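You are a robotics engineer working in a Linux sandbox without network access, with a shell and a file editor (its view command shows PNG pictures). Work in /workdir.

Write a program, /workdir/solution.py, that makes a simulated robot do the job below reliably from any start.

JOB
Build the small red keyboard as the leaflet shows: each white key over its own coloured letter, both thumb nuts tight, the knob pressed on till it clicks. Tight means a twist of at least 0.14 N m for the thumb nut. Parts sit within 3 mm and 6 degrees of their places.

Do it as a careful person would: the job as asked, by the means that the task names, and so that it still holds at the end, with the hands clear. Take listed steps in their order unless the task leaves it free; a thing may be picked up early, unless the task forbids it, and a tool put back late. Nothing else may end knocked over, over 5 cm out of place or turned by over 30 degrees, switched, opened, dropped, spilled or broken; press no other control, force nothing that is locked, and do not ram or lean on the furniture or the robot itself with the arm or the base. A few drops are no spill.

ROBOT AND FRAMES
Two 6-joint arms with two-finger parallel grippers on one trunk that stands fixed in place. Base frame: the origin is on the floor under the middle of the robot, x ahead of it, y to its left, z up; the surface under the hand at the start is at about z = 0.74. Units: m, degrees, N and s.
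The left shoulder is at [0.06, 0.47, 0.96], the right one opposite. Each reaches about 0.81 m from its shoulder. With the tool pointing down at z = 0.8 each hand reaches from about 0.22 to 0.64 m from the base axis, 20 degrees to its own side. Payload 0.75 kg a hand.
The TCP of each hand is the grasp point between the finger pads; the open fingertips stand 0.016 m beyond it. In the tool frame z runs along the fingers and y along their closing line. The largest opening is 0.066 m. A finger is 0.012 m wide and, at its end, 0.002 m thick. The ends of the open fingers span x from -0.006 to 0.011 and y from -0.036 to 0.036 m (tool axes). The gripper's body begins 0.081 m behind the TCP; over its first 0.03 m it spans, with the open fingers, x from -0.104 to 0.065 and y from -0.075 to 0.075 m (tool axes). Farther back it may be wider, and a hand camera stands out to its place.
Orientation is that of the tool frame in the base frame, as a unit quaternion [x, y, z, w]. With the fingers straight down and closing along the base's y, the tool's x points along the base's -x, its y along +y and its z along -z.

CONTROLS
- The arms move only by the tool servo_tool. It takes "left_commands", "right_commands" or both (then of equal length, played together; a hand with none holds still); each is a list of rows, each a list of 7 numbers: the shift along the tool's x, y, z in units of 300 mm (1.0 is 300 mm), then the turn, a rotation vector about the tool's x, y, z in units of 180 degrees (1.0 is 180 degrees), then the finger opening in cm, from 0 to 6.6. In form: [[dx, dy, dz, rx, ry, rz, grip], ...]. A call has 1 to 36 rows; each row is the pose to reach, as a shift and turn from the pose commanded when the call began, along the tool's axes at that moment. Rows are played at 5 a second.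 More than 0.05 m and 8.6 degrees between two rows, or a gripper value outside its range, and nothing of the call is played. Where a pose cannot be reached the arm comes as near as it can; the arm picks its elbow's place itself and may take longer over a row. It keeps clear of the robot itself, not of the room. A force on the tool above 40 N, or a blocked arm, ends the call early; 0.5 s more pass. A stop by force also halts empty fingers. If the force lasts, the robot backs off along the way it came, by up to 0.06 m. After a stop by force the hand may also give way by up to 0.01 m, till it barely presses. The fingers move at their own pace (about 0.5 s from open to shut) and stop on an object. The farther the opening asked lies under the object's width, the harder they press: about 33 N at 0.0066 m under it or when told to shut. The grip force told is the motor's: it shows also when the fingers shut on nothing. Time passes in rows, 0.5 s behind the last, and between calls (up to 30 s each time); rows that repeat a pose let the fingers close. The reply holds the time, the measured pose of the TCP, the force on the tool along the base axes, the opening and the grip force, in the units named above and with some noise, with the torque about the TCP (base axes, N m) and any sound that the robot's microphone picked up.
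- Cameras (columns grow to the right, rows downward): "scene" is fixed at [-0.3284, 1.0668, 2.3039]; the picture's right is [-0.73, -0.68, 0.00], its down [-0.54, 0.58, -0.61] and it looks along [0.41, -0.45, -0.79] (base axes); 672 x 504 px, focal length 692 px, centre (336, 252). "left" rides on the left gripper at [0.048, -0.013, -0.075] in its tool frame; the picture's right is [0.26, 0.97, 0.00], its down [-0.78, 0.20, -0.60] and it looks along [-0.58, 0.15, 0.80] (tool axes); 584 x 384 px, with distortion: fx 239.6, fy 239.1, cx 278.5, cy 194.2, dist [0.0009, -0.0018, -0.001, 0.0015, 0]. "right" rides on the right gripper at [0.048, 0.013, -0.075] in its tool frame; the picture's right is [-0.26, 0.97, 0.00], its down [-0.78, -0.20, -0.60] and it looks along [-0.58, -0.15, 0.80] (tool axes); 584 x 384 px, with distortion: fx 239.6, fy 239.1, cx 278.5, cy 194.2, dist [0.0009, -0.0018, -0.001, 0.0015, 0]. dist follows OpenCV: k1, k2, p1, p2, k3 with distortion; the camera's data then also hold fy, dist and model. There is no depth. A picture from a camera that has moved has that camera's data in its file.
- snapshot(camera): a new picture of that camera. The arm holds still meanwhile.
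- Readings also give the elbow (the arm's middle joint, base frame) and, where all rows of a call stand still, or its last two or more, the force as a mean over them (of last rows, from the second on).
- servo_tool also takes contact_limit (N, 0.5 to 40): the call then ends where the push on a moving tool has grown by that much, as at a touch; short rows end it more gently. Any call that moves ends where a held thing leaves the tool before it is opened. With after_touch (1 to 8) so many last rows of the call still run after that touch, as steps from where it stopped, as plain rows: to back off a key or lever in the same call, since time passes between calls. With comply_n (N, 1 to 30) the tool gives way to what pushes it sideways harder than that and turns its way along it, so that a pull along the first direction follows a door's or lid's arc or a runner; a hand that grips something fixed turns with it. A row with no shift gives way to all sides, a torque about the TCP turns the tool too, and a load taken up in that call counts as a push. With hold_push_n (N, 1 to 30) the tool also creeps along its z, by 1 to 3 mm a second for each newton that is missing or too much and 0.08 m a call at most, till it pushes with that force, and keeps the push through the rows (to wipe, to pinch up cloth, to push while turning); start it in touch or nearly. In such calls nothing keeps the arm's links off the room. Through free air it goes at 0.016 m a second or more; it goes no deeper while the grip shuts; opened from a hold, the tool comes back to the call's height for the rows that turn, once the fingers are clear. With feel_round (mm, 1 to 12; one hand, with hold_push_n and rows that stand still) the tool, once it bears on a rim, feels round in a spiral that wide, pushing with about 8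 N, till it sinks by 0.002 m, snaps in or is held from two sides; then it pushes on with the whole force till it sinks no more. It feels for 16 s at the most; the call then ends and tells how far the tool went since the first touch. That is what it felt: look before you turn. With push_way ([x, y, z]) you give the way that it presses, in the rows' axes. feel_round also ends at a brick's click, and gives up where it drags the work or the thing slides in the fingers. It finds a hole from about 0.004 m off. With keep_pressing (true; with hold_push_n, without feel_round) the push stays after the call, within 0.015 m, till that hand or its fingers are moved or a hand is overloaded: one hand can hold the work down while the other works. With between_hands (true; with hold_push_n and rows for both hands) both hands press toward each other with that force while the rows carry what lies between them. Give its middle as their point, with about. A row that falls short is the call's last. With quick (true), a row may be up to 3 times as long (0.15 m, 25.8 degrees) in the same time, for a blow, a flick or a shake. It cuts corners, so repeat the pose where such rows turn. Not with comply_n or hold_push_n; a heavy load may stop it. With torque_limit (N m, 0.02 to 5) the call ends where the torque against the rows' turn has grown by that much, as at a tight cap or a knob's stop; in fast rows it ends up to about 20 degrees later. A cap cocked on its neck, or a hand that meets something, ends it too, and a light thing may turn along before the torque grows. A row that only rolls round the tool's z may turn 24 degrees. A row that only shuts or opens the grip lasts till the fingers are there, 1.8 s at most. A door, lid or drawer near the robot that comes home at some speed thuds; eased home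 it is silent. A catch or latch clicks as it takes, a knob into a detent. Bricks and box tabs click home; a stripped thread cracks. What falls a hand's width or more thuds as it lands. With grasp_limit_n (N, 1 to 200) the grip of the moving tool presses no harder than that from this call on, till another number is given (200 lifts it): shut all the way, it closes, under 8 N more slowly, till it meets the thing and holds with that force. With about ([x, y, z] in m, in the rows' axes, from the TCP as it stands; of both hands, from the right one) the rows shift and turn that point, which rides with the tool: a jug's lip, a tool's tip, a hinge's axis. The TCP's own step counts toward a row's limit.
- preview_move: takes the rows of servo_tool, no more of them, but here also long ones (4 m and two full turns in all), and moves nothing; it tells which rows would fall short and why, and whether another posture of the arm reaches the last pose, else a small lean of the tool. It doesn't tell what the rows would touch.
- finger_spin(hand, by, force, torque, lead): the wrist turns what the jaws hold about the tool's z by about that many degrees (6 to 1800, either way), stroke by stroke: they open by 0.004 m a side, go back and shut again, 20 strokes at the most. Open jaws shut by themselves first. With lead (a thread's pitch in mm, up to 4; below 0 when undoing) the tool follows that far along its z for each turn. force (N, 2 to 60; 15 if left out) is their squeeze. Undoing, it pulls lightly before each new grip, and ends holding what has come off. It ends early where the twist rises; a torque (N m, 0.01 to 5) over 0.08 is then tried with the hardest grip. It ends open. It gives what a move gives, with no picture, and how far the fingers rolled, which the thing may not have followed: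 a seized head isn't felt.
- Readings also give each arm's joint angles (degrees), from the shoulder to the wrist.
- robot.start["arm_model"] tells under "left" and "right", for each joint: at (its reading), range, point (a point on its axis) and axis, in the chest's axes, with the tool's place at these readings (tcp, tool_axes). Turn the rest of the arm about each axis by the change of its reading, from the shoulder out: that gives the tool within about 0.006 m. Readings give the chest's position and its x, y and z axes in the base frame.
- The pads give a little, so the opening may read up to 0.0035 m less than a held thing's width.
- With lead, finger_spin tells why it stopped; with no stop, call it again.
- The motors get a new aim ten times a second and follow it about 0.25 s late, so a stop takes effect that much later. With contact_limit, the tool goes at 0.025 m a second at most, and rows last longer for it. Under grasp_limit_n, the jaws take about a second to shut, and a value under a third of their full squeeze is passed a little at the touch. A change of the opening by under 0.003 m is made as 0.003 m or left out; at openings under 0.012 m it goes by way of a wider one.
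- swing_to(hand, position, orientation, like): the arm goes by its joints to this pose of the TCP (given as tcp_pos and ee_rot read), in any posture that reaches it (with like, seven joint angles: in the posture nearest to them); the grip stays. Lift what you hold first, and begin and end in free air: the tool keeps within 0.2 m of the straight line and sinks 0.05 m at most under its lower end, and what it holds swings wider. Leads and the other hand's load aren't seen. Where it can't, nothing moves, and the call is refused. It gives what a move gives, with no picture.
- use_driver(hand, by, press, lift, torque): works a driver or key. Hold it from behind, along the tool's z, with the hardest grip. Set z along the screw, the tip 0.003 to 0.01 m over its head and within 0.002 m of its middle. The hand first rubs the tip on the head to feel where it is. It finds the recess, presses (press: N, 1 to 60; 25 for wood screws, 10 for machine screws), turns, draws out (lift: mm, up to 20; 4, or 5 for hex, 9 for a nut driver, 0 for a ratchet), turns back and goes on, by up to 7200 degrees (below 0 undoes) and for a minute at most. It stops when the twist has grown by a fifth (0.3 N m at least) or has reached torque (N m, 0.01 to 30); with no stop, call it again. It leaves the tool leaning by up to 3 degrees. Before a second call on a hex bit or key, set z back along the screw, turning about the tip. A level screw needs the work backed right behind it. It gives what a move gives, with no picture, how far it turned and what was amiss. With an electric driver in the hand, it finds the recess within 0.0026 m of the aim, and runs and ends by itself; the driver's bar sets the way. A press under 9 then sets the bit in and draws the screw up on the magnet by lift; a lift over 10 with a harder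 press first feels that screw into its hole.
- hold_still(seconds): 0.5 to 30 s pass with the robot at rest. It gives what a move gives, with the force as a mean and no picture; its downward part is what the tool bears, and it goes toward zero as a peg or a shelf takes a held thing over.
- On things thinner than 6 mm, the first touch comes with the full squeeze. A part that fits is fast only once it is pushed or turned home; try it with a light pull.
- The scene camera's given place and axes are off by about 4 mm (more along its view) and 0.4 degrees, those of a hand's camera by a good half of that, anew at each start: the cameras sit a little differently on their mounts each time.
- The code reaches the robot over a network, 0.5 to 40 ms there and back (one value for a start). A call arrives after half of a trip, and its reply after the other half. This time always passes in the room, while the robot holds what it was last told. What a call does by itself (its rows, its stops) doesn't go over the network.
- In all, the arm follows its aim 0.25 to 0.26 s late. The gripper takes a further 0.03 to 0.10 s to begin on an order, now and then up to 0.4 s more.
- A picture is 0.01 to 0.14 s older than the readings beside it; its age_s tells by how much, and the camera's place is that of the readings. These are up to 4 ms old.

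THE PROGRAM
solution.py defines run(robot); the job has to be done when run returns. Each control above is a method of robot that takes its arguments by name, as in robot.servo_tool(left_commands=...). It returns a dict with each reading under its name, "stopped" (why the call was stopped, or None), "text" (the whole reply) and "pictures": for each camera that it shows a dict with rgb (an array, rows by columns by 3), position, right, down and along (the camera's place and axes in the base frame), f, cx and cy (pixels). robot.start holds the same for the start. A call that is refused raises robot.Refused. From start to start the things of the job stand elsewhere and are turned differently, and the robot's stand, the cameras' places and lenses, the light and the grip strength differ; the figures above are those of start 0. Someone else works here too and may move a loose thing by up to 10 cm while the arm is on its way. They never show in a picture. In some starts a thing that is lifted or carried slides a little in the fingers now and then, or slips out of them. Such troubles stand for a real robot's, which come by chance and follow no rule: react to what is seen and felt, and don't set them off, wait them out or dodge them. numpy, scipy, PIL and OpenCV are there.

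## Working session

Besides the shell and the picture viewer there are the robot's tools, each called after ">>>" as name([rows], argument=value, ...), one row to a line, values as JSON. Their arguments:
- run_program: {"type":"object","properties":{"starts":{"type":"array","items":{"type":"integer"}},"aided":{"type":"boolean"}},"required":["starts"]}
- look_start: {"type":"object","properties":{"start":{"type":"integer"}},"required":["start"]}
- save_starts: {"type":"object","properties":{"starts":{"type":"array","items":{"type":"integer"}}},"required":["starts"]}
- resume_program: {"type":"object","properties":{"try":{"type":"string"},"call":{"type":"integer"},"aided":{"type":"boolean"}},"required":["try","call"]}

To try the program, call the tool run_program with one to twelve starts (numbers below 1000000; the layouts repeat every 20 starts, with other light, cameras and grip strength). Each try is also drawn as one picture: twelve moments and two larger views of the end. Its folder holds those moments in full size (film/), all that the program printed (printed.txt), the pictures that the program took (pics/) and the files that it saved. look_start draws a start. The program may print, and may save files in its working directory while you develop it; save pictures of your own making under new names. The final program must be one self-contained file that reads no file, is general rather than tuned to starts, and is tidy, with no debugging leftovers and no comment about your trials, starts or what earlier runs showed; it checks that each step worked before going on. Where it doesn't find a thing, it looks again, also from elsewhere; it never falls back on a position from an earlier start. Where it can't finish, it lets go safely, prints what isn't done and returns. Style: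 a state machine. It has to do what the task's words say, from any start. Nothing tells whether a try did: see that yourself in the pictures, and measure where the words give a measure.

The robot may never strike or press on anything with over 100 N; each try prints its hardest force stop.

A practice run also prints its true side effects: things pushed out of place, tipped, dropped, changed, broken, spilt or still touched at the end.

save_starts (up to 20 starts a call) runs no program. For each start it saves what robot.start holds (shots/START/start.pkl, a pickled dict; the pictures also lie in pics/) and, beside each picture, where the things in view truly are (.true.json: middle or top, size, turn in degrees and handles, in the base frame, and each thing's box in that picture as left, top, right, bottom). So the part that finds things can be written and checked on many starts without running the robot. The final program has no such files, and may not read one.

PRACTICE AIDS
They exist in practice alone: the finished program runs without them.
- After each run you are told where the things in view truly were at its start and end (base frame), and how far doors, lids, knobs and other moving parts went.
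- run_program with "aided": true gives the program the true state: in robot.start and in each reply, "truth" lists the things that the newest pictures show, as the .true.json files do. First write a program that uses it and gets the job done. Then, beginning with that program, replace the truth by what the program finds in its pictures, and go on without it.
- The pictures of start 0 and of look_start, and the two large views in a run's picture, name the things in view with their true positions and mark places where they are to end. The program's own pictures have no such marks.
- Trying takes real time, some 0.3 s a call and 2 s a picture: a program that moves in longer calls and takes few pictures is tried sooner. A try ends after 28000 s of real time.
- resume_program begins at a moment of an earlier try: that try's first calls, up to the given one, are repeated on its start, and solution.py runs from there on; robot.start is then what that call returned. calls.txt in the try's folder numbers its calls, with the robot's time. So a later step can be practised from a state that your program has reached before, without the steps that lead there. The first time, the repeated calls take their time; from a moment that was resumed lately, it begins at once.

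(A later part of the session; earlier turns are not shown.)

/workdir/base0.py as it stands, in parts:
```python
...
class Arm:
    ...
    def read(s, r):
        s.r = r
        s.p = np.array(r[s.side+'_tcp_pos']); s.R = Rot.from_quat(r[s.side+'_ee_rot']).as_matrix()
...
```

View /workdir/v/a.png

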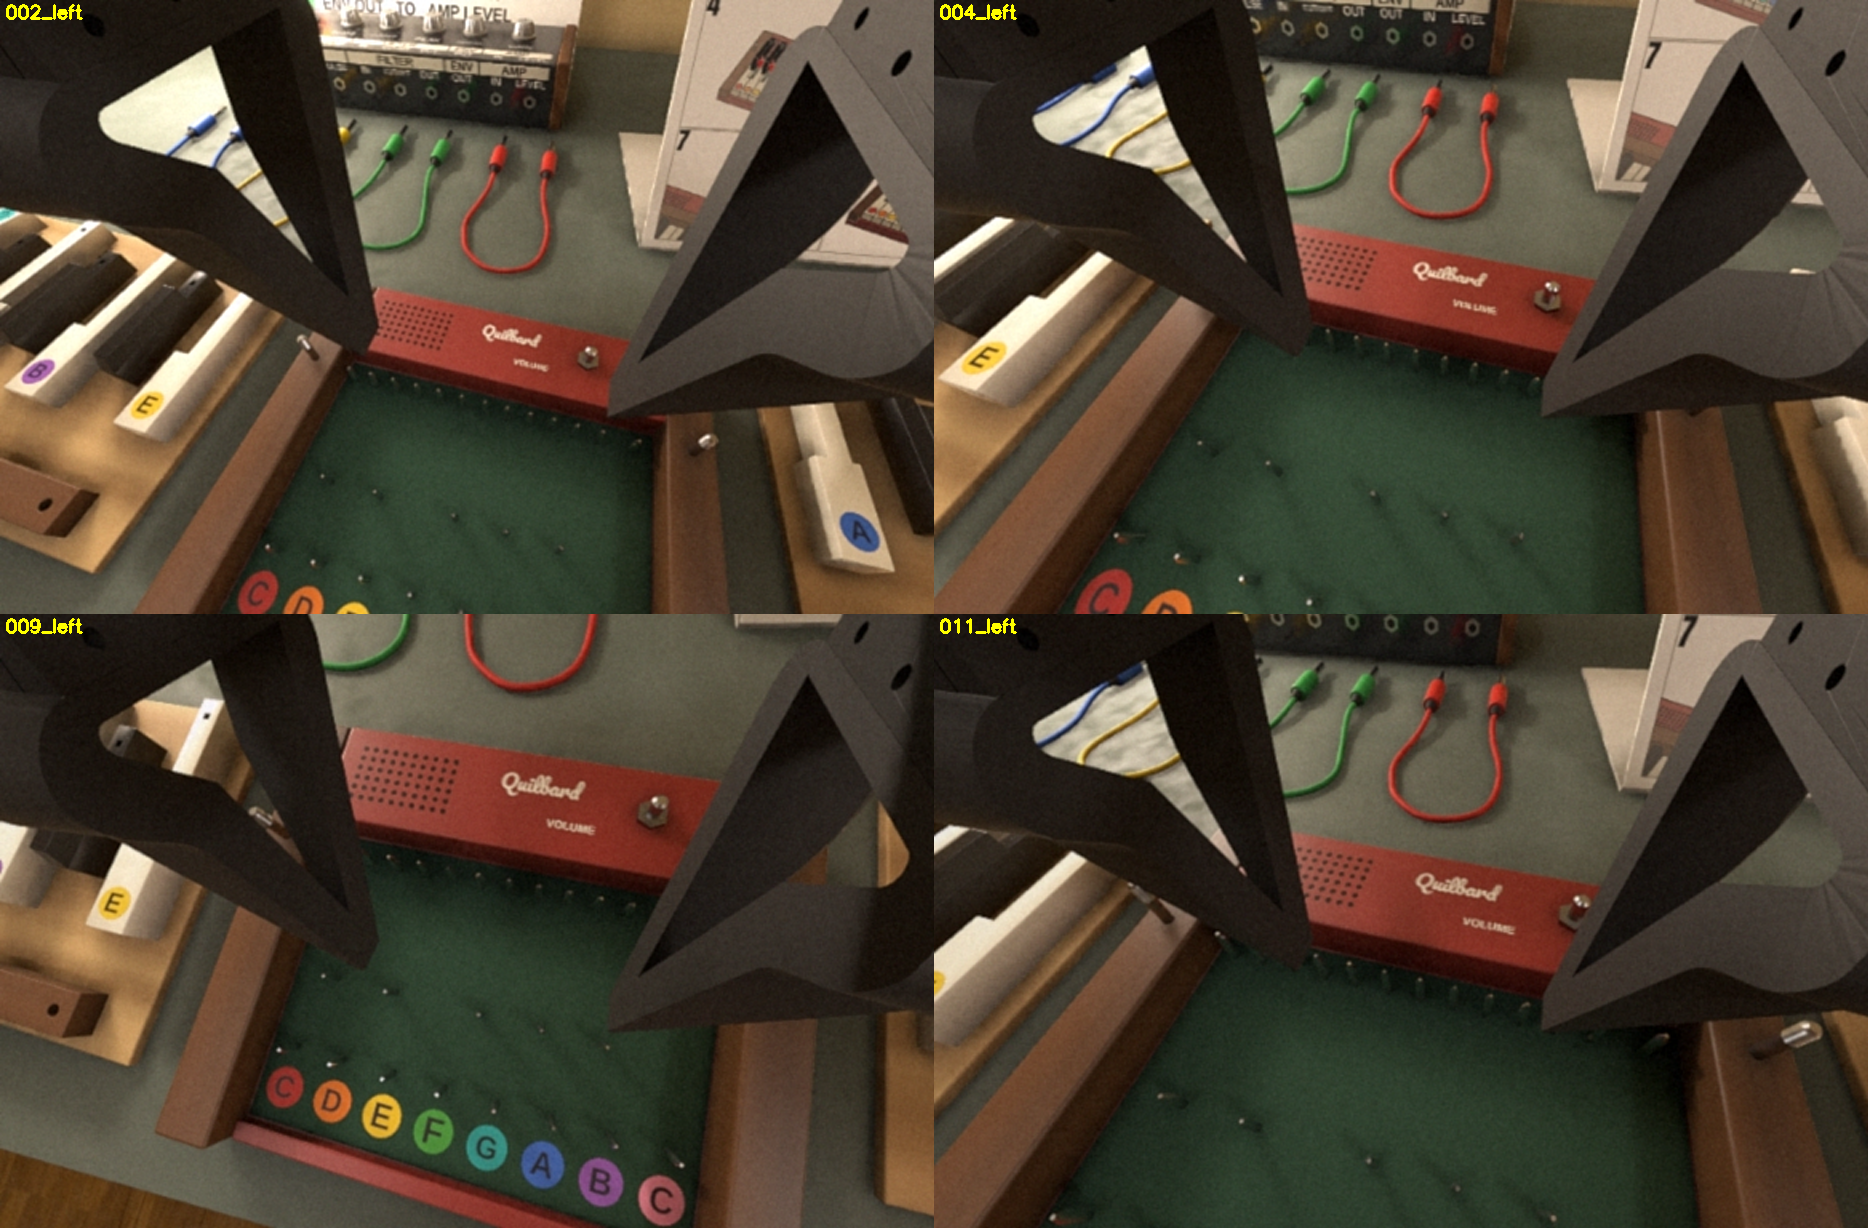

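View /workdir/v/b.png

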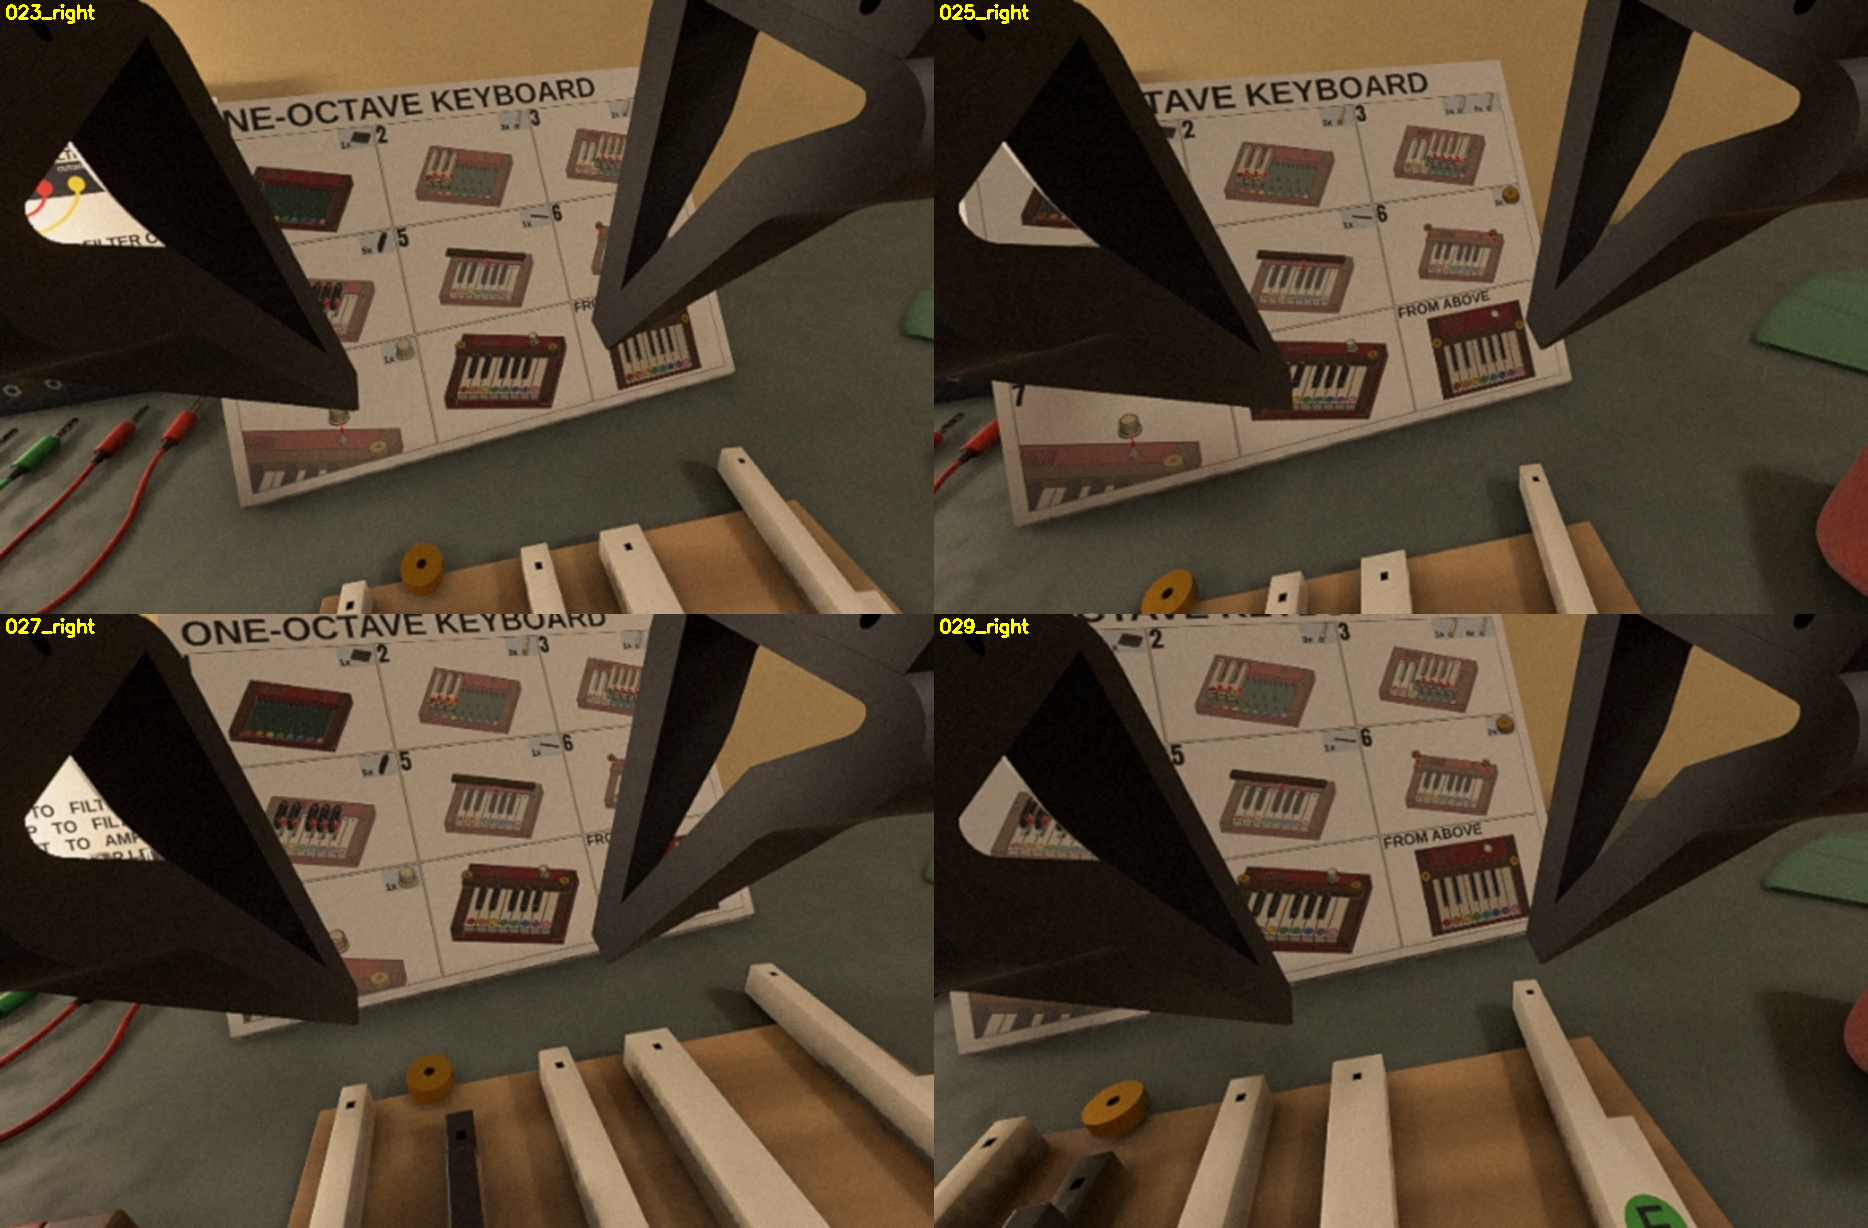

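View /workdir/runs/002_start0/film.png

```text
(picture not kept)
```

```bash
cd /workdir; python3 - <<'E'
import pickle
L=pickle.load(open('runs/002_start0/log.pkl','rb'))
print(L[0][1]['truth'][:3]); print({k:v for k,v in L[0][1]['pictures']['left'].items() if k!='rgb'})
print(set(t['name'] for n,r in L for t in r['truth']))
print(set(k for n,r in L for t in r['truth'] for k in t))
E
cat runs/002_start0/pics/002_left.json; ls pics runs
```

```text
[{'name': 'small keyboard case', 'centre': [0.418, 0.274, 0.77], 'size': [0.24, 0.195, 0.06], 'yaw': -93.0, 'tilt': 0, 'foot_top_z': [0.74, 0.799]}, {'name': 'piano key', 'centre': [0.481, 0.628, 0.756], 'size': [0.022, 0.135, 0.02], 'yaw': -94.0, 'tilt': 0, 'foot_top_z': [0.746, 0.766]}, {'name': 'piano key', 'centre': [0.481, -0.016, 0.756], 'size': [0.022, 0.135, 0.02], 'yaw': -92.0, 'tilt': 0, 'foot_top_z': [0.746, 0.766]}]
{'position': array([0.3729, 0.254 , 0.9779]), 'right': array([-0.256 ,  0.9666, -0.0067]), 'down': array([0.7711, 0.2084, 0.6017]), 'along': array([ 0.583 ,  0.1489, -0.7987]), 'f': 239.6, 'cx': 278.5, 'cy': 194.2, 'fy': 239.1, 'dist': array([ 0.0009, -0.0018, -0.001 ,  0.0015,  0.    ]), 'model': 'radial', 'age_s': 0.078}
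{'thumb nut', 'keyboard knob', 'small keyboard case', 'piano key', 'wide piano key', 'key rail'}
{'size', 'centre', 'foot_top_z', 'yaw', 'tilt', 'name'}
{"position": [0.3729, 0.254, 0.9779], "right": [-0.256, 0.9666, -0.0067], "down": [0.7711, 0.2084, 0.6017], "along": [0.583, 0.1489, -0.7987], "f": 239.6, "cx": 278.5, "cy": 194.2, "fy": 239.1, "dist": [0.0009, -0.0018, -0.001, 0.0015, 0], "model": "radial", "age_s": 0.078}pics:

runs:
002_start0
```

```bash
cd /workdir; cat > kin0.py <<'E'
import numpy as np, cv2, pickle, time
from scipy.spatial.transform import Rotation as Rot
np.set_printoptions(precision=4, suppress=True, linewidth=170)
DOWN = np.diag([-1., 1., -1.])
def Rz(a): return Rot.from_euler('z', a, degrees=True).as_matrix()
def Ry(a): return Rot.from_euler('y', a, degrees=True).as_matrix()
def Rx(a): return Rot.from_euler('x', a, degrees=True).as_matrix()
def pose(R=np.eye(3), p=(0,0,0)):
    T=np.eye(4); T[:3,:3]=R; T[:3,3]=p; return T
def inv(T): return pose(T[:3,:3].T, -T[:3,:3].T@T[:3,3])
def rod(w): return cv2.Rodrigues(np.asarray(w,float))[0]
def rvec(R): return Rot.from_matrix(R).as_rotvec()
USED=[0,1,3,4,5,6]
class Chain:
    def __init__(s, start, side):
        m=start['arm_model'][side]; c=np.array(start['chest position'])
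        s.q0=np.radians(np.array(m['at'])[USED]); s.pt=np.array(m['point'])[USED]+c
        ax=np.array(m['axis'])[USED]; s.ax=ax/np.linalg.norm(ax,axis=1)[:,None]
        s.lim=np.radians(np.array(m['range'])[USED])
        s.T0=pose(Rot.from_matrix(np.array(m['tool_axes']).T).as_matrix(), np.array(m['tcp'])+c)
    def fk(s,q,jac=False):
        T=np.eye(4); A=[];P=[]
        for a,p,d in zip(s.ax,s.pt,q-s.q0):
            A.append(T[:3,:3]@a); P.append(T[:3,:3]@p+T[:3,3])
            R=rod(a*d); T=T@pose(R,p-R@p)
        T=T@s.T0
        if not jac: return T
        A=np.array(A);P=np.array(P)
        return T,np.vstack([np.cross(A,T[:3,3]-P).T,A.T])
    def ik(s,T,q):
        q=np.array(q,float)
        for i in range(60):
            F,J=s.fk(q,True)
            e=np.r_[T[:3,3]-F[:3,3],rvec(T[:3,:3]@F[:3,:3].T)]
            if np.abs(e).max()<1e-7: return q
            d=np.linalg.solve(J.T@J+1e-7*np.eye(6),J.T@e); q+=d*min(1,0.3/np.abs(d).max())
        return None
def readT(r,side): return pose(Rot.from_quat(r[side+'_ee_rot']).as_matrix(), r[side+'_tcp_pos'])
def readq(r,side): return np.radians(np.array(r[side+'_joint angles'])[USED])
E
cat > arm0.py <<'E'
LOG=[]
def save(): pickle.dump(LOG, open('log.pkl','wb'))
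class Arm:
    def __init__(s, robot, side):
        s.robot, s.side = robot, side; s.ch=Chain(robot.start,side)
        s.r=robot.start; s.C=readT(s.r,side); s.grip=6.6
        if not LOG: LOG.append(dict(kind='start',r=robot.start))
    def go(s, T, grip=None, step=0.04, astep=7.5, hold=1, tag='', quiet=False, **kw):
        s.grip = s.grip if grip is None else grip
        wr=T[:3,3]-0.2*T[:3,2]
        if np.linalg.norm(wr-s.ch.pt[1])>0.597: print('skip unreachable',tag); return None
        D=inv(s.C)@T; d=D[:3,3]; w=np.degrees(rvec(D[:3,:3]))
        n = max(1, int(np.ceil(max(np.linalg.norm(d)/step, np.linalg.norm(w)/astep))))
        rows = [[float(x) for x in list(d*i/n/0.3) + list(w*i/n/180) + [s.grip]] for i in range(1, n+1)]
        rows+=[rows[-1]]*hold
        r = s.robot.servo_tool(**{s.side+'_commands': rows}, **kw)
        s.C=T.copy(); s.r=r; M=readT(r,s.side)
        LOG.append(dict(kind='go',side=s.side,C=s.C.copy(),r=r,tag=tag,n=n,hold=hold))
        if not quiet or r['stopped']: print(tag, s.side, 'cmd', T[:3,3], 'err mm', (M-T)[:3,3]*1000, 'F', r[s.side+'_ft_force'], 'gap',r[s.side+'_finger_gap'], r['stopped'])
        return r
    def snap(s, tag='', cam=None):
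        r = s.robot.snapshot(camera=cam or s.side)
        LOG.append(dict(kind='snap',side=cam or s.side,pic=r['pictures'][cam or s.side],r=s.r,tag=tag,truth=r.get('truth'),C=s.C.copy()))
        return r
E
cat kin0.py arm0.py > solution.py; cat >> solution.py <<'E'
CAM=np.array([0.048,-0.013,-0.075]); ALONG=np.array([-0.58,0.15,0.80])
def run(robot):
    L = Arm(robot,'left')
    c=np.array([0.418,0.274,0.76])
    def view(yaw,tilt,dist,aim=(0,0,0),grip=6.6,roll=0):
        R=Rz(yaw)@Ry(tilt)@Rx(roll)@DOWN
        ray=np.array([-0.36,0.13,0.92])
        p=c+aim-R@ray*dist-R@CAM
        p[2]=max(p[2],0.845)
        if L.go(pose(R,p),grip,hold=2,quiet=True): L.snap()
    for a in [(0,0,.25),(0,0,.19),(0,20,.19),(0,20,.15,(-.03,0,0)),(0,-20,.2),(0,-30,.22),(0,0,.16,(.05,.05,0)),(0,0,.16,(.05,-.05,0)),
              (-30,0,.2),(-60,0,.2),(-90,0,.2),(-90,-25,.2),(-90,15,.18),(-130,0,.2),(-130,20,.2),(-60,-20,.2),
              (0,10,.22),(40,0,.2),(80,0,.2),(80,-20,.2),(80,15,.18),(120,0,.2),(150,10,.2),(80,10,.22),(0,10,.22),
              (0,-35,.17,(0,0,0)),(0,10,.16,(0,0.06,0),6.6,20),(0,10,.16,(0,-0.06,0),6.6,-20)]:
        view(*a)
    for g in [2.2,1.2,0]:
        L.go(pose(DOWN,[0.39,0.274,0.84]),g,hold=4); L.snap('grip')
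    rng=np.random.default_rng(0)
    p0=np.array([0.40,0.274,0.86])
    L.go(pose(DOWN,p0),6.6,hold=3)
    for ax in range(3):
        for k in [1,2,3,4,6,8,10,12,16,20,18,16,14,12,10,8,6,4,2,0,-2,-4,-8,-12,0]:
            p=p0.copy(); p[ax]+=k*0.001
            L.go(pose(DOWN,p),tag='fr%d'%ax,quiet=True)
            if k in (6,20,10,0,-12) and ax<3: L.snap('fr%d'%ax)
    save()
E
```

```text
(no output)
```

>>> run_program(starts=[0], aided=true)

```text
start 0: the program ran to its end; ended at 133 s after 162 calls; force stops 0; side effects: none; picture: runs/003_start0/film.png
truly, at the start (base frame, m): small keyboard case middle [0.418, 0.274, 0.77], turned -93.0 degrees; piano key middle [0.481, 0.628, 0.756], turned -94.0 degrees; piano key middle [0.481, -0.016, 0.756], turned -92.0 degrees; piano key middle [0.47, 0.464, 0.756], turned -94.0 degrees; piano key middle [0.512, -0.158, 0.756], turned -98.0 degrees; piano key middle [0.49, 0.728, 0.756], turned 72.0 degrees; piano key middle [0.483, 0.083, 0.756], turned -92.0 degrees; piano key middle [0.476, 0.546, 0.756], turned -94.0 degrees; wide piano key middle [0.479, -0.065, 0.756], turned -92.0 degrees; piano key middle [0.484, 0.669, 0.762], turned -94.0 degrees; piano key middle [0.478, 0.587, 0.762], turned -94.0 degrees; piano key middle [0.473, 0.505, 0.762], turned -94.0 degrees; piano key middle [0.482, 0.033, 0.762], turned -92.0 degrees; piano key middle [0.362, -0.1, 0.762], turned 31.0 degrees; key rail middle [0.368, 0.594, 0.753], turned -94.0 degrees; thumb nut middle [0.556, 0.045, 0.752], turned -141.0 degrees
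truly, at the end (base frame, m): small keyboard case middle [0.418, 0.274, 0.77], turned -93.0 degrees; piano key middle [0.481, 0.628, 0.756], turned -94.0 degrees; piano key middle [0.481, -0.016, 0.756], turned -92.0 degrees; piano key middle [0.47, 0.464, 0.756], turned -94.0 degrees; piano key middle [0.512, -0.158, 0.756], turned -98.0 degrees; piano key middle [0.49, 0.728, 0.756], turned 72.0 degrees; piano key middle [0.483, 0.083, 0.756], turned -92.0 degrees; piano key middle [0.476, 0.546, 0.756], turned -94.0 degrees; wide piano key middle [0.479, -0.065, 0.756], turned -92.0 degrees; piano key middle [0.484, 0.669, 0.762], turned -94.0 degrees; piano key middle [0.478, 0.587, 0.762], turned -94.0 degrees; piano key middle [0.473, 0.505, 0.762], turned -94.0 degrees; piano key middle [0.482, 0.033, 0.762], turned -92.0 degrees; piano key middle [0.362, -0.1, 0.762], turned 31.0 degrees; key rail middle [0.368, 0.594, 0.753], turned -94.0 degrees; thumb nut middle [0.556, 0.045, 0.752], turned -141.0 degrees
 left cmd [0.39  0.274 0.84 ] err mm [ 1.8  0.2 -2.2] F [7.4, -3.6, -2.5] gap 0.022 None
 left cmd [0.39  0.274 0.84 ] err mm [ 1.6  0.2 -1.8] F [7.1, -2.8, -4.6] gap 0.012 None
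 left cmd [0.39  0.274 0.84 ] err mm [ 1.5  0.2 -1.8] F [6.6, -4.3, -1.4] gap 0.0 None
 left cmd [0.4   0.274 0.86 ] err mm [-3.4  1.4 -5.3] F [-0.7, -0.2, -4.7] gap 0.0659 None
```

>>> save_starts(starts=[20,28,32,48])

```text
shots/20: start.pkl, pics/000_scene.true.json, pics/000_right.true.json, pics/000_left.true.json
shots/28: start.pkl, pics/000_scene.true.json, pics/000_right.true.json, pics/000_left.true.json
shots/32: start.pkl, pics/000_scene.true.json, pics/000_right.true.json, pics/000_left.true.json
shots/48: start.pkl, pics/000_scene.true.json, pics/000_right.true.json, pics/000_left.true.json
```

```bash
cd /workdir; python3 - <<'E'
import json
for s in [8,28,48,12,32]:
    seen={}
    for c in ['scene','left','right']:
        for t in json.load(open(f'shots/{s}/pics/000_{c}.true.json'))['things']:
            seen[(t['name'],tuple(t['centre']))]=t
    print('---',s, open(f'shots/{s}/pics/000_scene.json').read()[:40])
    print(' '.join(f"[{t['name'].replace('piano key','k').replace('small keyboard ','')}{'B' if t['size'][0]==0.012 else ''} {t['centre'][0]:.3f},{t['centre'][1]:.3f},{t['yaw']:.0f}{' T%s'%t['tilt'] if t['tilt'] else ''}]" for t in sorted(seen.values(),key=lambda t:-t['centre'][1]))[-330:])
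from kin0 import *
L=pickle.load(open('runs/003_start0/log.pkl','rb'))
ch=Chain(L[0]['r'],'left')
print({t['name']:t for e in L if e['kind']=='snap' for t in e['truth']}.get('keyboard knob'))
for e in L:
    if e['kind']=='go':
        q=readq(e['r'],'left'); M=readT(e['r'],'left')
        F=ch.fk(q); qm=ch.ik(M,q); qc=ch.ik(e['C'],q)
        print(e['tag'],np.round(e['C'][:3,3]*1000,0),'m-c',np.round((M-e['C'])[:3,3]*1000,1),'dq',np.round(np.degrees(qm-qc),2),'qm',np.round(np.degrees(qm),2), 'ik-q',np.round(np.abs(np.degrees(qm-q)).max(),2))
E
```

```text
--- 8 {"position": [0.1032, -0.8058, 1.7981], 
0.577,-84] [k 0.425,0.536,-84] [key rail 0.302,0.532,98] [kB 0.429,0.496,-84] [k 0.434,0.455,-84] [kB 0.438,0.414,-84] [k 0.442,0.373,-84] [case 0.370,0.186,-94] [k 0.380,0.013,-94] [kB 0.444,-0.033,-89] [thumb nut 0.323,-0.037,-178] [k 0.444,-0.082,-89] [wide k 0.311,-0.179,10 T15] [kB 0.446,-0.181,-89] [k 0.473,-0.269,-71 T90]
--- 28 {"position": [-0.4965, -1.5787, 2.0302],
0.577,-84] [k 0.425,0.536,-84] [key rail 0.302,0.532,98] [kB 0.429,0.496,-84] [k 0.434,0.455,-84] [kB 0.438,0.414,-84] [k 0.442,0.373,-84] [case 0.370,0.186,-94] [k 0.380,0.013,-94] [kB 0.444,-0.033,-89] [thumb nut 0.323,-0.037,-178] [k 0.444,-0.082,-89] [wide k 0.311,-0.179,10 T15] [kB 0.446,-0.181,-89] [k 0.473,-0.269,-71 T90]
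--- 48 {"position": [-0.0034, -0.6085, 1.9529],
0.577,-84] [k 0.425,0.536,-84] [key rail 0.302,0.532,98] [kB 0.429,0.496,-84] [k 0.434,0.455,-84] [kB 0.438,0.414,-84] [k 0.442,0.373,-84] [case 0.370,0.186,-94] [k 0.380,0.013,-94] [kB 0.444,-0.033,-89] [thumb nut 0.323,-0.037,-178] [k 0.444,-0.082,-89] [wide k 0.311,-0.179,10 T15] [kB 0.446,-0.181,-89] [k 0.473,-0.269,-71 T90]
--- 12 {"position": [0.0415, -0.5745, 1.9048], 
il 0.318,0.727,91 T3] [kB 0.428,0.657,-90] [k 0.428,0.616,-90] [kB 0.479,0.568,96] [k 0.428,0.534,-90] [kB 0.428,0.493,-90] [k 0.428,0.452,-90] [case 0.410,0.290,-91] [k 0.459,0.111,105] [kB 0.493,0.052,104] [k 0.429,0.010,-89] [thumb nut 0.294,-0.026,92 T44] [wide k 0.429,-0.040,-89] [kB 0.482,-0.092,-101] [k 0.491,-0.160,-112]
--- 32 {"position": [-0.0153, 1.0132, 1.5683], 
il 0.318,0.727,91 T3] [kB 0.428,0.657,-90] [k 0.428,0.616,-90] [kB 0.479,0.568,96] [k 0.428,0.534,-90] [kB 0.428,0.493,-90] [k 0.428,0.452,-90] [case 0.410,0.290,-91] [k 0.459,0.111,105] [kB 0.493,0.052,104] [k 0.429,0.010,-89] [thumb nut 0.294,-0.026,92 T44] [wide k 0.429,-0.040,-89] [kB 0.482,-0.092,-101] [k 0.491,-0.160,-112]
None
 [376. 254. 915.] m-c [ 0.8 -2.7  3. ] dq [ 0.34 -0.23 -0.31 -0.15 -0.06  0.06] qm [ 34.6   10.02 105.04  -0.12  64.38  34.26] ik-q 0.14
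 [398. 262. 860.] m-c [ 1.7 -3.2  3. ] dq [ 0.32 -0.15 -0.44 -0.13 -0.01  0.27] qm [ 31.89  17.52 105.93  -0.1   55.98  31.79] ik-q 0.11
 [433. 262. 861.] m-c [-1.9 -1.7  0.8] dq [ 0.25 -0.23  0.25  0.13 -0.03  0.45] qm [25.44 33.54 81.65  8.58 83.14 23.22] ik-q 0.16
 [404. 268. 845.] m-c [ 1.9  0.3 -6.4] dq [-0.15  1.33 -0.79 -0.03  0.16  0.3 ] qm [25.99 31.68 90.16  8.89 77.15 22.98] ik-q 0.06
 [358. 261. 854.] m-c [ 2.  -0.5 -1.7] dq [ 0.01  0.76 -0.7  -0.22  0.54  0.11] qm [ 42.25   7.61 126.48 -24.87  33.92  61.5 ] ik-q 0.1
 [327. 258. 855.] m-c [ 3.1 -0.1 -0.6] dq [-0.27  0.56 -0.53 -0.27  0.21  0.03] qm [ 51.33   3.57 136.05 -50.51  30.81  93.5 ] ik-q 0.3
 [458. 316. 845.] m-c [-2.1 -0.9  1.6] dq [ 0.06 -0.49  0.46  0.38 -0.1  -0.15] qm [21.15 23.52 99.79  0.4  56.62 20.88] ik-q 0.12
 [458. 216. 845.] m-c [-1.4  2.5  1.6] dq [-0.23 -0.55  0.64  0.18 -0.05 -0.43] qm [32.24 30.84 87.08  0.2  62.16 31.99] ik-q 0.11
 [391. 275. 869.] m-c [-0.4 -2.3 -3.1] dq [ 0.31  0.78 -0.49  0.05  0.29  0.15] qm [ 30.84  15.56 108.29   0.05  56.77   0.64] ik-q 0.06
 [395. 288. 869.] m-c [ 0.1 -2.5 -3.7] dq [ 0.27  0.9  -0.53  0.12  0.21  0.2 ] qm [ 28.75  15.19 109.01   0.09  56.42 -31.34] ik-q 0.12
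 [405. 298. 869.] m-c [-2.4 -1.  -0.8] dq [0.2  0.12 0.01 0.22 0.42 0.24] qm [ 26.7   15.13 108.44   0.17  57.   -63.28] ik-q 0.12
 [405. 342. 849.] m-c [ 3.4 -3.8  4.9] dq [ 0.36 -0.21 -0.78  0.23  0.45  0.26] qm [   7.6    13.79  118.76   34.22   48.92 -105.9 ] ik-q 0.04
 [408. 267. 852.] m-c [-0.4  1.   1.3] dq [-0.05 -0.29  0.21 -0.07  0.06  0.13] qm [ 36.2   24.34  98.45 -13.25  66.77 -47.41] ik-q 0.17
 [423. 301. 869.] m-c [ 0.6 -3.3 -3.7] dq [ 0.38  0.87 -0.54  0.04 -0.01  0.16] qm [  25.36   18.31  104.1    -0.02   57.9  -104.88] ik-q 0.1
 [399. 271. 871.] m-c [ 2.  -0.6 -1.2] dq [-0.19  0.48 -0.5   0.16  0.05 -0.33] qm [ 40.27  16.86 108.21 -23.83  57.51 -76.43] ik-q 0.07
 [377. 319. 854.] m-c [ 0.8 -3.2 -0.9] dq [ 0.25  0.61 -0.6   0.44  0.43 -0.24] qm [ 18.19   5.44 129.44  25.56  33.   -62.16] ik-q 0.2
 [409. 258. 891.] m-c [-1.1  3.3  0.5] dq [-0.34 -0.42  0.59  0.01 -0.05 -0.23] qm [28.49 21.51 93.95  5.03 73.53 26.76] ik-q 0.06
 [408. 249. 869.] m-c [ 1.6  0.6 -3.8] dq [-0.31  0.89 -0.58  0.28  0.32 -0.68] qm [ 32.13  20.16 101.16   0.33  59.33  71.69] ik-q 0.11
 [427. 248. 869.] m-c [-2.1 -2.   0.2] dq [ 0.38  0.06 -0.14 -0.    0.44 -0.17] qm [ 31.54  21.93  97.38   0.05  61.04 110.92] ik-q 0.15
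 [420. 213. 854.] m-c [-0.3  2.2  0.5] dq [-0.11 -0.41  0.64 -0.19 -0.36 -0.26] qm [ 42.82  31.86  86.12 -17.52  73.77 129.15] ik-q 0.15
 [429. 279. 852.] m-c [ 0.5 -1.3 -4. ] dq [ 0.11  0.87 -0.53  0.04  0.21  0.  ] qm [ 20.36  21.21 104.96  18.71  53.15  89.06] ik-q 0.09
 [441. 260. 869.] m-c [0.5 1.9 1.7] dq [-0.25 -0.16 -0.11 -0.    0.38 -0.41] qm [ 28.62  22.83  95.57   0.02  61.68 148.4 ] ik-q 0.1
 [429. 283. 872.] m-c [ 1.2 -1.6 -4.1] dq [ 0.01  1.   -0.66  0.31  0.24 -0.91] qm [ 26.64  14.96 109.5    1.13  46.09 175.16] ik-q 0.07
 [432. 263. 891.] m-c [-2.1 -1.2  0.1] dq [ 0.24 -0.29  0.43  0.1  -0.27  0.23] qm [24.82 17.77 99.97 11.3  60.06 99.38] ik-q 0.12
 [409. 258. 891.] m-c [0.3 1.6 0.3] dq [-0.36 -0.07  0.08  0.3   0.09  0.11] qm [28.47 21.86 93.44  5.33 73.67 27.1 ] ik-q 0.1
 [360. 265. 845.] m-c [ 3.  -0.4 -0.4] dq [-0.34  0.43 -0.52  0.07 -0.04 -0.41] qm [ 47.41   7.85 135.45 -66.98  27.38 106.1 ] ik-q 0.12
 [420. 302. 845.] m-c [-0.8 -1.   0.6] dq [ 0.12 -0.12  0.06  0.13  0.03 -0.04] qm [ 31.15  30.32  91.47 -12.21  77.36  33.94] ik-q 0.16
 [421. 231. 845.] m-c [ 0.2 -2.5 -3.8] dq [ 0.39  1.04 -1.   -0.45  0.63  0.62] qm [23.77 26.87 98.61 25.98 58.99 10.93] ik-q 0.12
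 [390. 274. 840.] m-c [ 1.8  0.2 -2.2] dq [-0.15  0.69 -0.59 -0.03  0.32 -0.25] qm [ 30.53  18.66 109.99  -0.    51.8   30.37] ik-q 0.14
 [390. 274. 840.] m-c [ 1.6  0.2 -1.8] dq [-0.14  0.62 -0.57 -0.03  0.37 -0.23] qm [ 30.54  18.59 110.01  -0.    51.86  30.39] ik-q 0.11
 [390. 274. 840.] m-c [ 1.5  0.2 -1.8] dq [-0.13  0.6  -0.55 -0.03  0.36 -0.22] qm [ 30.55  18.58 110.03  -0.    51.85  30.39] ik-q 0.13
 [400. 274. 860.] m-c [-3.4  1.4 -5.3] dq [ 0.    0.76  0.04  0.16  0.58 -0.2 ] qm [ 29.94  17.79 107.37   0.18  56.25  29.68] ik-q 0.12
fr0 [401. 274. 860.] m-c [-2.9  0.4 -3.8] dq [ 0.1   0.6  -0.06  0.14  0.59 -0.09] qm [ 29.96  17.77 107.06   0.16  56.33  29.71] ik-q 0.09
fr0 [402. 274. 860.] m-c [-3.1 -0.2 -3.1] dq [ 0.22  0.49 -0.05  0.07  0.59  0.06] qm [ 30.01  17.79 106.85   0.1   56.41  29.8 ] ik-q 0.11
fr0 [403. 274. 860.] m-c [-2.7 -0.7 -2. ] dq [ 0.26  0.32 -0.04  0.05  0.49  0.12] qm [ 29.98  17.76 106.64   0.08  56.4   29.78] ik-q 0.1
fr0 [404. 274. 860.] m-c [-3.2 -1.  -1.6] dq [ 0.36  0.18  0.09 -0.01  0.4   0.14] qm [ 30.01  17.76 106.56   0.01  56.39  29.73] ik-q 0.09
fr0 [406. 274. 860.] m-c [-2.4 -0.7  0.5] dq [ 0.25 -0.04 -0.04  0.03  0.6  -0.  ] qm [ 29.75  17.81 106.     0.06  56.75  29.44] ik-q 0.15
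fr0 [408. 274. 860.] m-c [-2.5 -0.5  1.7] dq [ 0.2  -0.28  0.07  0.08  0.57 -0.07] qm [ 29.57  17.84 105.67   0.11  56.89  29.23] ik-q 0.19
fr0 [410. 274. 860.] m-c [-2.8 -0.7  2.1] dq [ 0.28 -0.41  0.17  0.01  0.49  0.04] qm [ 29.5   17.99 105.34   0.04  56.97  29.2 ] ik-q 0.07
fr0 [412. 274. 860.] m-c [-2.7 -1.   1.3] dq [ 0.31 -0.29  0.16  0.01  0.38  0.07] qm [ 29.39  18.38 104.89   0.04  57.02  29.09] ik-q 0.12
fr0 [416. 274. 860.] m-c [-2.2 -1.8  1.4] dq [ 0.32 -0.2   0.    0.13  0.4   0.02] qm [ 29.13  19.02 103.84   0.15  57.38  28.77] ik-q 0.13
fr0 [420. 274. 860.] m-c [-2.  -1.7  1.6] dq [ 0.29 -0.2  -0.04  0.13  0.44 -0.01] qm [ 28.83  19.57 102.91   0.15  57.76  28.47] ik-q 0.13
fr0 [418. 274. 860.] m-c [ 0.5 -1.9  1.6] dq [ 0.17  0.11 -0.54  0.07  0.53 -0.09] qm [ 28.85  19.6  102.86   0.09  57.68  28.53] ik-q 0.08
fr0 [416. 274. 860.] m-c [ 3.  -2.   1.4] dq [-0.01  0.39 -0.96  0.12  0.51 -0.18] qm [ 28.8   19.61 102.89   0.14  57.49  28.57] ik-q 0.04
fr0 [414. 274. 860.] m-c [ 2.5 -0.6 -0.8] dq [-0.13  0.67 -0.9   0.08  0.59 -0.28] qm [ 28.82  19.61 103.39   0.1   57.4   28.6 ] ik-q 0.1
fr0 [412. 274. 860.] m-c [ 2.6  0.4 -2.8] dq [-0.24  0.9  -0.81  0.02  0.42 -0.37] qm [ 28.84  19.57 103.92   0.05  57.06  28.66] ik-q 0.06
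fr0 [410. 274. 860.] m-c [ 1.4  1.1 -4.4] dq [-0.25  0.99 -0.58  0.04  0.36 -0.39] qm [ 28.97  19.38 104.59   0.06  56.84  28.78] ik-q 0.07
fr0 [408. 274. 860.] m-c [ 1.9  1.2 -4.7] dq [-0.3   1.08 -0.65  0.04  0.34 -0.44] qm [ 29.06  19.2  104.95   0.06  56.65  28.87] ik-q 0.07
fr0 [406. 274. 860.] m-c [ 2.1  1.9 -3.9] dq [-0.4   0.97 -0.65  0.04  0.45 -0.54] qm [ 29.1   18.82 105.39   0.06  56.6   28.91] ik-q 0.08
fr0 [404. 274. 860.] m-c [ 1.5  1.4 -4.1] dq [-0.3   0.95 -0.57  0.04  0.39 -0.44] qm [ 29.34  18.53 105.91   0.07  56.38  29.15] ik-q 0.08
fr0 [402. 274. 860.] m-c [ 2.3  0.8 -4.4] dq [-0.29  1.13 -0.79  0.05  0.43 -0.43] qm [ 29.5   18.44 106.11   0.07  56.25  29.31] ik-q 0.06
fr0 [400. 274. 860.] m-c [ 3.1  1.2 -3.3] dq [-0.42  1.01 -0.84  0.1   0.45 -0.59] qm [ 29.52  18.05 106.49   0.12  56.11  29.29] ik-q 0.11
fr0 [398. 274. 860.] m-c [ 2.3  1.4 -3.4] dq [-0.34  0.93 -0.68 -0.02  0.42 -0.44] qm [ 29.74  17.7  107.08   0.01  55.94  29.58] ik-q 0.09
fr0 [396. 274. 860.] m-c [ 2.3  1.1 -3.3] dq [-0.35  0.91 -0.67  0.1   0.37 -0.41] qm [ 29.87  17.41 107.51   0.13  55.73  29.76] ik-q 0.09
fr0 [392. 274. 860.] m-c [ 2.   0.8 -3. ] dq [-0.3   0.86 -0.65  0.11  0.4  -0.36] qm [ 30.23  16.83 108.37   0.13  55.45  30.11] ik-q 0.07
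fr0 [388. 274. 860.] m-c [ 2.   1.  -3.7] dq [-0.28  0.95 -0.63 -0.01  0.34 -0.28] qm [ 30.55  16.39 109.23   0.02  55.09  30.5 ] ik-q 0.1
fr0 [400. 274. 860.] m-c [-2.7 -0.3  0.8] dq [ 0.18 -0.32  0.32  0.14  0.2  -0.02] qm [ 30.11  16.72 107.65   0.16  55.87  29.86] ik-q 0.09
fr1 [400. 275. 860.] m-c [-2.5 -1.4  0.8] dq [ 0.3  -0.21  0.14  0.14  0.26  0.11] qm [ 30.11  16.76 107.59   0.16  55.89  29.86] ik-q 0.09
fr1 [400. 276. 860.] m-c [-1.8 -1.1  0.9] dq [ 0.18 -0.09 -0.06  0.21  0.45 -0.05] qm [ 29.86  16.79 107.51   0.23  56.03  29.58] ik-q 0.13
fr1 [400. 277. 860.] m-c [-1.  -1.6  1. ] dq [ 0.22 -0.01 -0.22  0.14  0.42 -0.09] qm [ 29.77  16.8  107.48   0.16  55.96  29.41] ik-q 0.16
fr1 [400. 278. 860.] m-c [-0.6 -2.   1. ] dq [ 0.24  0.07 -0.35  0.14  0.47 -0.06] qm [ 29.67  16.81 107.47   0.16  55.96  29.3 ] ik-q 0.16
fr1 [400. 280. 860.] m-c [ 0.7 -2.4  1. ] dq [ 0.18  0.19 -0.54  0.19  0.39 -0.16] qm [ 29.35  16.77 107.52   0.21  55.79  28.95] ik-q 0.15
fr1 [400. 282. 860.] m-c [ 1.2 -3.   0.7] dq [ 0.22  0.34 -0.7   0.19  0.4  -0.12] qm [ 29.13  16.77 107.6    0.21  55.72  28.74] ik-q 0.16
fr1 [400. 284. 860.] m-c [ 1.6 -3.5  0.6] dq [ 0.26  0.44 -0.83  0.19  0.44  0.04] qm [ 28.91  16.72 107.7    0.21  55.67  28.63] ik-q 0.09
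fr1 [400. 286. 860.] m-c [ 0.7 -2.8 -0.9] dq [ 0.25  0.65 -0.81  0.14  0.62  0.06] qm [ 28.65  16.78 107.95   0.17  55.76  28.39] ik-q 0.16
fr1 [400. 290. 860.] m-c [ 0.7 -2.8 -2.6] dq [ 0.31  0.86 -0.74  0.02  0.4   0.19] qm [ 28.18  16.7  108.48   0.04  55.38  28.  ] ik-q 0.16
fr1 [400. 294. 860.] m-c [ 1.2 -2.4 -3. ] dq [ 0.2   1.   -0.86  0.07  0.48  0.05] qm [ 27.54  16.55 108.81   0.1   55.3   27.33] ik-q 0.11
fr1 [400. 292. 860.] m-c [ 1.2 -0.4 -3. ] dq [-0.06  0.85 -0.64  0.07  0.4  -0.22] qm [ 27.54  16.55 108.81   0.1   55.3   27.33] ik-q 0.1
fr1 [400. 290. 860.] m-c [ 1.   1.7 -2.9] dq [-0.35  0.72 -0.45  0.14  0.45 -0.55] qm [ 27.52  16.56 108.77   0.16  55.43  27.27] ik-q 0.13
fr1 [400. 288. 860.] m-c [ 0.3  2.3 -2.9] dq [-0.36  0.52 -0.14  0.08  0.23 -0.51] qm [ 27.78  16.51 108.85   0.1   55.3   27.56] ik-q 0.1
fr1 [400. 286. 860.] m-c [-0.8  2.2 -2.8] dq [-0.29  0.42 -0.01  0.15  0.3  -0.49] qm [ 28.1   16.55 108.76   0.17  55.45  27.84] ik-q 0.06
fr1 [400. 284. 860.] m-c [-0.4  2.3 -1.7] dq [-0.31  0.29 -0.06  0.08  0.38 -0.36] qm [ 28.35  16.57 108.47   0.11  55.61  28.24] ik-q 0.11
fr1 [400. 282. 860.] m-c [-0.9  2.8 -1.7] dq [-0.31  0.13  0.19  0.02  0.19 -0.32] qm [ 28.6   16.56 108.49   0.04  55.51  28.53] ik-q 0.16
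fr1 [400. 280. 860.] m-c [-0.6  1.7 -0.1] dq [-0.26 -0.04  0.08  0.2   0.26 -0.38] qm [ 28.91  16.54 108.14   0.22  55.66  28.74] ik-q 0.06
fr1 [400. 278. 860.] m-c [-0.6  1.9  0.1] dq [-0.26 -0.13  0.18  0.14  0.15 -0.33] qm [ 29.17  16.6  108.     0.16  55.64  29.03] ik-q 0.14
fr1 [400. 276. 860.] m-c [-0.6  2.3  1. ] dq [-0.33 -0.34  0.31  0.19  0.08 -0.44] qm [ 29.35  16.54 107.88   0.21  55.66  29.19] ik-q 0.16
fr1 [400. 274. 860.] m-c [0.  2.1 0.9] dq [-0.35 -0.23  0.16  0.19  0.11 -0.45] qm [ 29.59  16.8  107.5    0.21  55.78  29.42] ik-q 0.08
fr1 [400. 272. 860.] m-c [-0.6  1.6  0.6] dq [-0.24 -0.25  0.25  0.19  0.04 -0.34] qm [ 29.95  16.95 107.34   0.21  55.8   29.78] ik-q 0.12
fr1 [400. 270. 860.] m-c [-0.4  2.1  1.4] dq [-0.28 -0.4   0.31  0.12  0.03 -0.24] qm [ 30.15  16.95 107.14   0.14  55.89  30.14] ik-q 0.06
fr1 [400. 266. 860.] m-c [-0.1  2.2  0.8] dq [-0.32 -0.31  0.3   0.12 -0.05 -0.27] qm [ 30.62  17.37 106.63   0.14  55.99  30.61] ik-q 0.06
fr1 [400. 262. 860.] m-c [-0.3  1.4  0.4] dq [-0.23 -0.17  0.19  0.19  0.03 -0.33] qm [ 31.2   17.82 106.     0.21  56.26  31.04] ik-q 0.06
fr1 [400. 274. 860.] m-c [ 0.6 -3.4 -2.7] dq [ 0.3   0.79 -0.64  0.21  0.14  0.18] qm [ 30.23  17.83 106.69   0.23  55.81  30.05] ik-q 0.11
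fr2 [400. 274. 861.] m-c [ 0.2 -3.1 -3.8] dq [ 0.31  0.92 -0.58  0.16  0.12  0.22] qm [ 30.24  17.85 106.69   0.18  55.95  30.1 ] ik-q 0.15
fr2 [400. 274. 862.] m-c [-0.3 -2.5 -4.2] dq [ 0.27  0.85 -0.37  0.16 -0.02  0.18] qm [ 30.2   17.67 106.83   0.18  55.99  30.06] ik-q 0.04
fr2 [400. 274. 863.] m-c [-0.6 -2.4 -4.6] dq [ 0.28  0.84 -0.27  0.16 -0.12  0.19] qm [ 30.21  17.56 106.87   0.18  56.06  30.07] ik-q 0.07
fr2 [400. 274. 864.] m-c [-0.9 -1.9 -4.1] dq [ 0.29  0.74 -0.22  0.04 -0.01  0.27] qm [ 30.22  17.36 106.86   0.06  56.34  30.14] ik-q 0.14
fr2 [400. 274. 866.] m-c [-1.5 -1.6 -5.6] dq [ 0.29  0.93 -0.17  0.06  0.01  0.25] qm [ 30.22  17.34 106.77   0.08  56.7   30.13] ik-q 0.12
fr2 [400. 274. 868.] m-c [-2.4 -0.9 -6.1] dq [ 0.21  0.91 -0.03  0.19  0.08  0.1 ] qm [ 30.14  17.11 106.78   0.22  57.11  29.98] ik-q 0.06
fr2 [400. 274. 870.] m-c [-3.3 -0.3 -6.7] dq [0.19 0.94 0.07 0.21 0.21 0.07] qm [ 30.12  16.94 106.74   0.24  57.58  29.95] ik-q 0.08
fr2 [400. 274. 872.] m-c [-3.4 -0.1 -7.1] dq [0.17 0.95 0.15 0.21 0.13 0.06] qm [ 30.1   16.74 106.68   0.23  57.84  29.93] ik-q 0.1
fr2 [400. 274. 876.] m-c [-3.8  0.1 -7.6] dq [ 0.17  0.91  0.31  0.21 -0.    0.06] qm [ 30.11  16.31 106.56   0.23  58.39  29.94] ik-q 0.09
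fr2 [400. 274. 880.] m-c [-4.   0.2 -8.3] dq [ 0.18  0.93  0.44  0.21 -0.15  0.07] qm [ 30.11  15.94 106.39   0.23  58.93  29.94] ik-q 0.09
fr2 [400. 274. 878.] m-c [-3.1  0.  -5.6] dq [0.19 0.7  0.19 0.07 0.13 0.16] qm [ 30.13  15.9  106.29   0.1   58.87  30.03] ik-q 0.17
fr2 [400. 274. 876.] m-c [-2.6 -0.3 -3.5] dq [0.17 0.5  0.03 0.12 0.34 0.11] qm [ 30.11  15.9  106.27   0.15  58.74  29.99] ik-q 0.14
fr2 [400. 274. 874.] m-c [-1.5 -1.  -1.4] dq [ 0.2   0.21 -0.01  0.09  0.15  0.15] qm [ 30.13  15.81 106.38   0.11  58.2   30.03] ik-q 0.1
fr2 [400. 274. 872.] m-c [-0.3 -1.8  0.7] dq [ 0.17  0.06 -0.24  0.18  0.23  0.07] qm [ 30.1   15.85 106.29   0.21  57.94  29.95] ik-q 0.05
fr2 [400. 274. 870.] m-c [ 0.7 -2.2  2.5] dq [ 0.18 -0.15 -0.33  0.1   0.17  0.13] qm [ 30.12  15.85 106.35   0.12  57.54  30.01] ik-q 0.08
fr2 [400. 274. 868.] m-c [ 1.4 -2.7  4.2] dq [ 0.2  -0.33 -0.43  0.08  0.2   0.16] qm [ 30.14  15.87 106.38   0.1   57.22  30.04] ik-q 0.13
fr2 [400. 274. 866.] m-c [ 1.6 -2.7  3.6] dq [ 0.16 -0.19 -0.51  0.15  0.24  0.08] qm [ 30.09  16.21 106.43   0.17  56.93  29.96] ik-q 0.13
fr2 [400. 274. 864.] m-c [ 2.5 -3.4  4.3] dq [ 0.19 -0.23 -0.62  0.13  0.12  0.12] qm [ 30.12  16.39 106.46   0.15  56.47  30.  ] ik-q 0.13
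fr2 [400. 274. 862.] m-c [ 2.6 -3.4  4.8] dq [ 0.18 -0.27 -0.66  0.13  0.21  0.11] qm [ 30.12  16.55 106.54   0.16  56.22  29.99] ik-q 0.06
fr2 [400. 274. 860.] m-c [ 2.7 -3.4  5.2] dq [ 0.18 -0.31 -0.71  0.13  0.29  0.1 ] qm [ 30.11  16.73 106.63   0.16  55.96  29.98] ik-q 0.07
fr2 [400. 274. 858.] m-c [ 3.1 -3.5  5. ] dq [ 0.16 -0.23 -0.79  0.13  0.29  0.09] qm [ 30.09  17.02 106.67   0.16  55.62  29.96] ik-q 0.08
fr2 [400. 274. 856.] m-c [ 2.3 -3.1  5.1] dq [ 0.17 -0.39 -0.56  0.13  0.23  0.09] qm [ 30.1   17.08 107.01   0.16  55.22  29.97] ik-q 0.04
fr2 [400. 274. 852.] m-c [ 1.3 -2.2  4.9] dq [ 0.13 -0.58 -0.22  0.13  0.07  0.05] qm [ 30.06  17.33 107.6    0.16  54.39  29.92] ik-q 0.21
fr2 [400. 274. 848.] m-c [ 2.1 -2.8  5. ] dq [ 0.14 -0.45 -0.45  0.14  0.17  0.06] qm [ 30.08  17.9  107.59   0.16  53.83  29.94] ik-q 0.1
fr2 [400. 274. 860.] m-c [-2.5  0.  -5.4] dq [ 0.16  0.66  0.21  0.06 -0.1   0.13] qm [ 30.09  17.7  107.54   0.08  55.57  30.  ] ik-q 0.12
```

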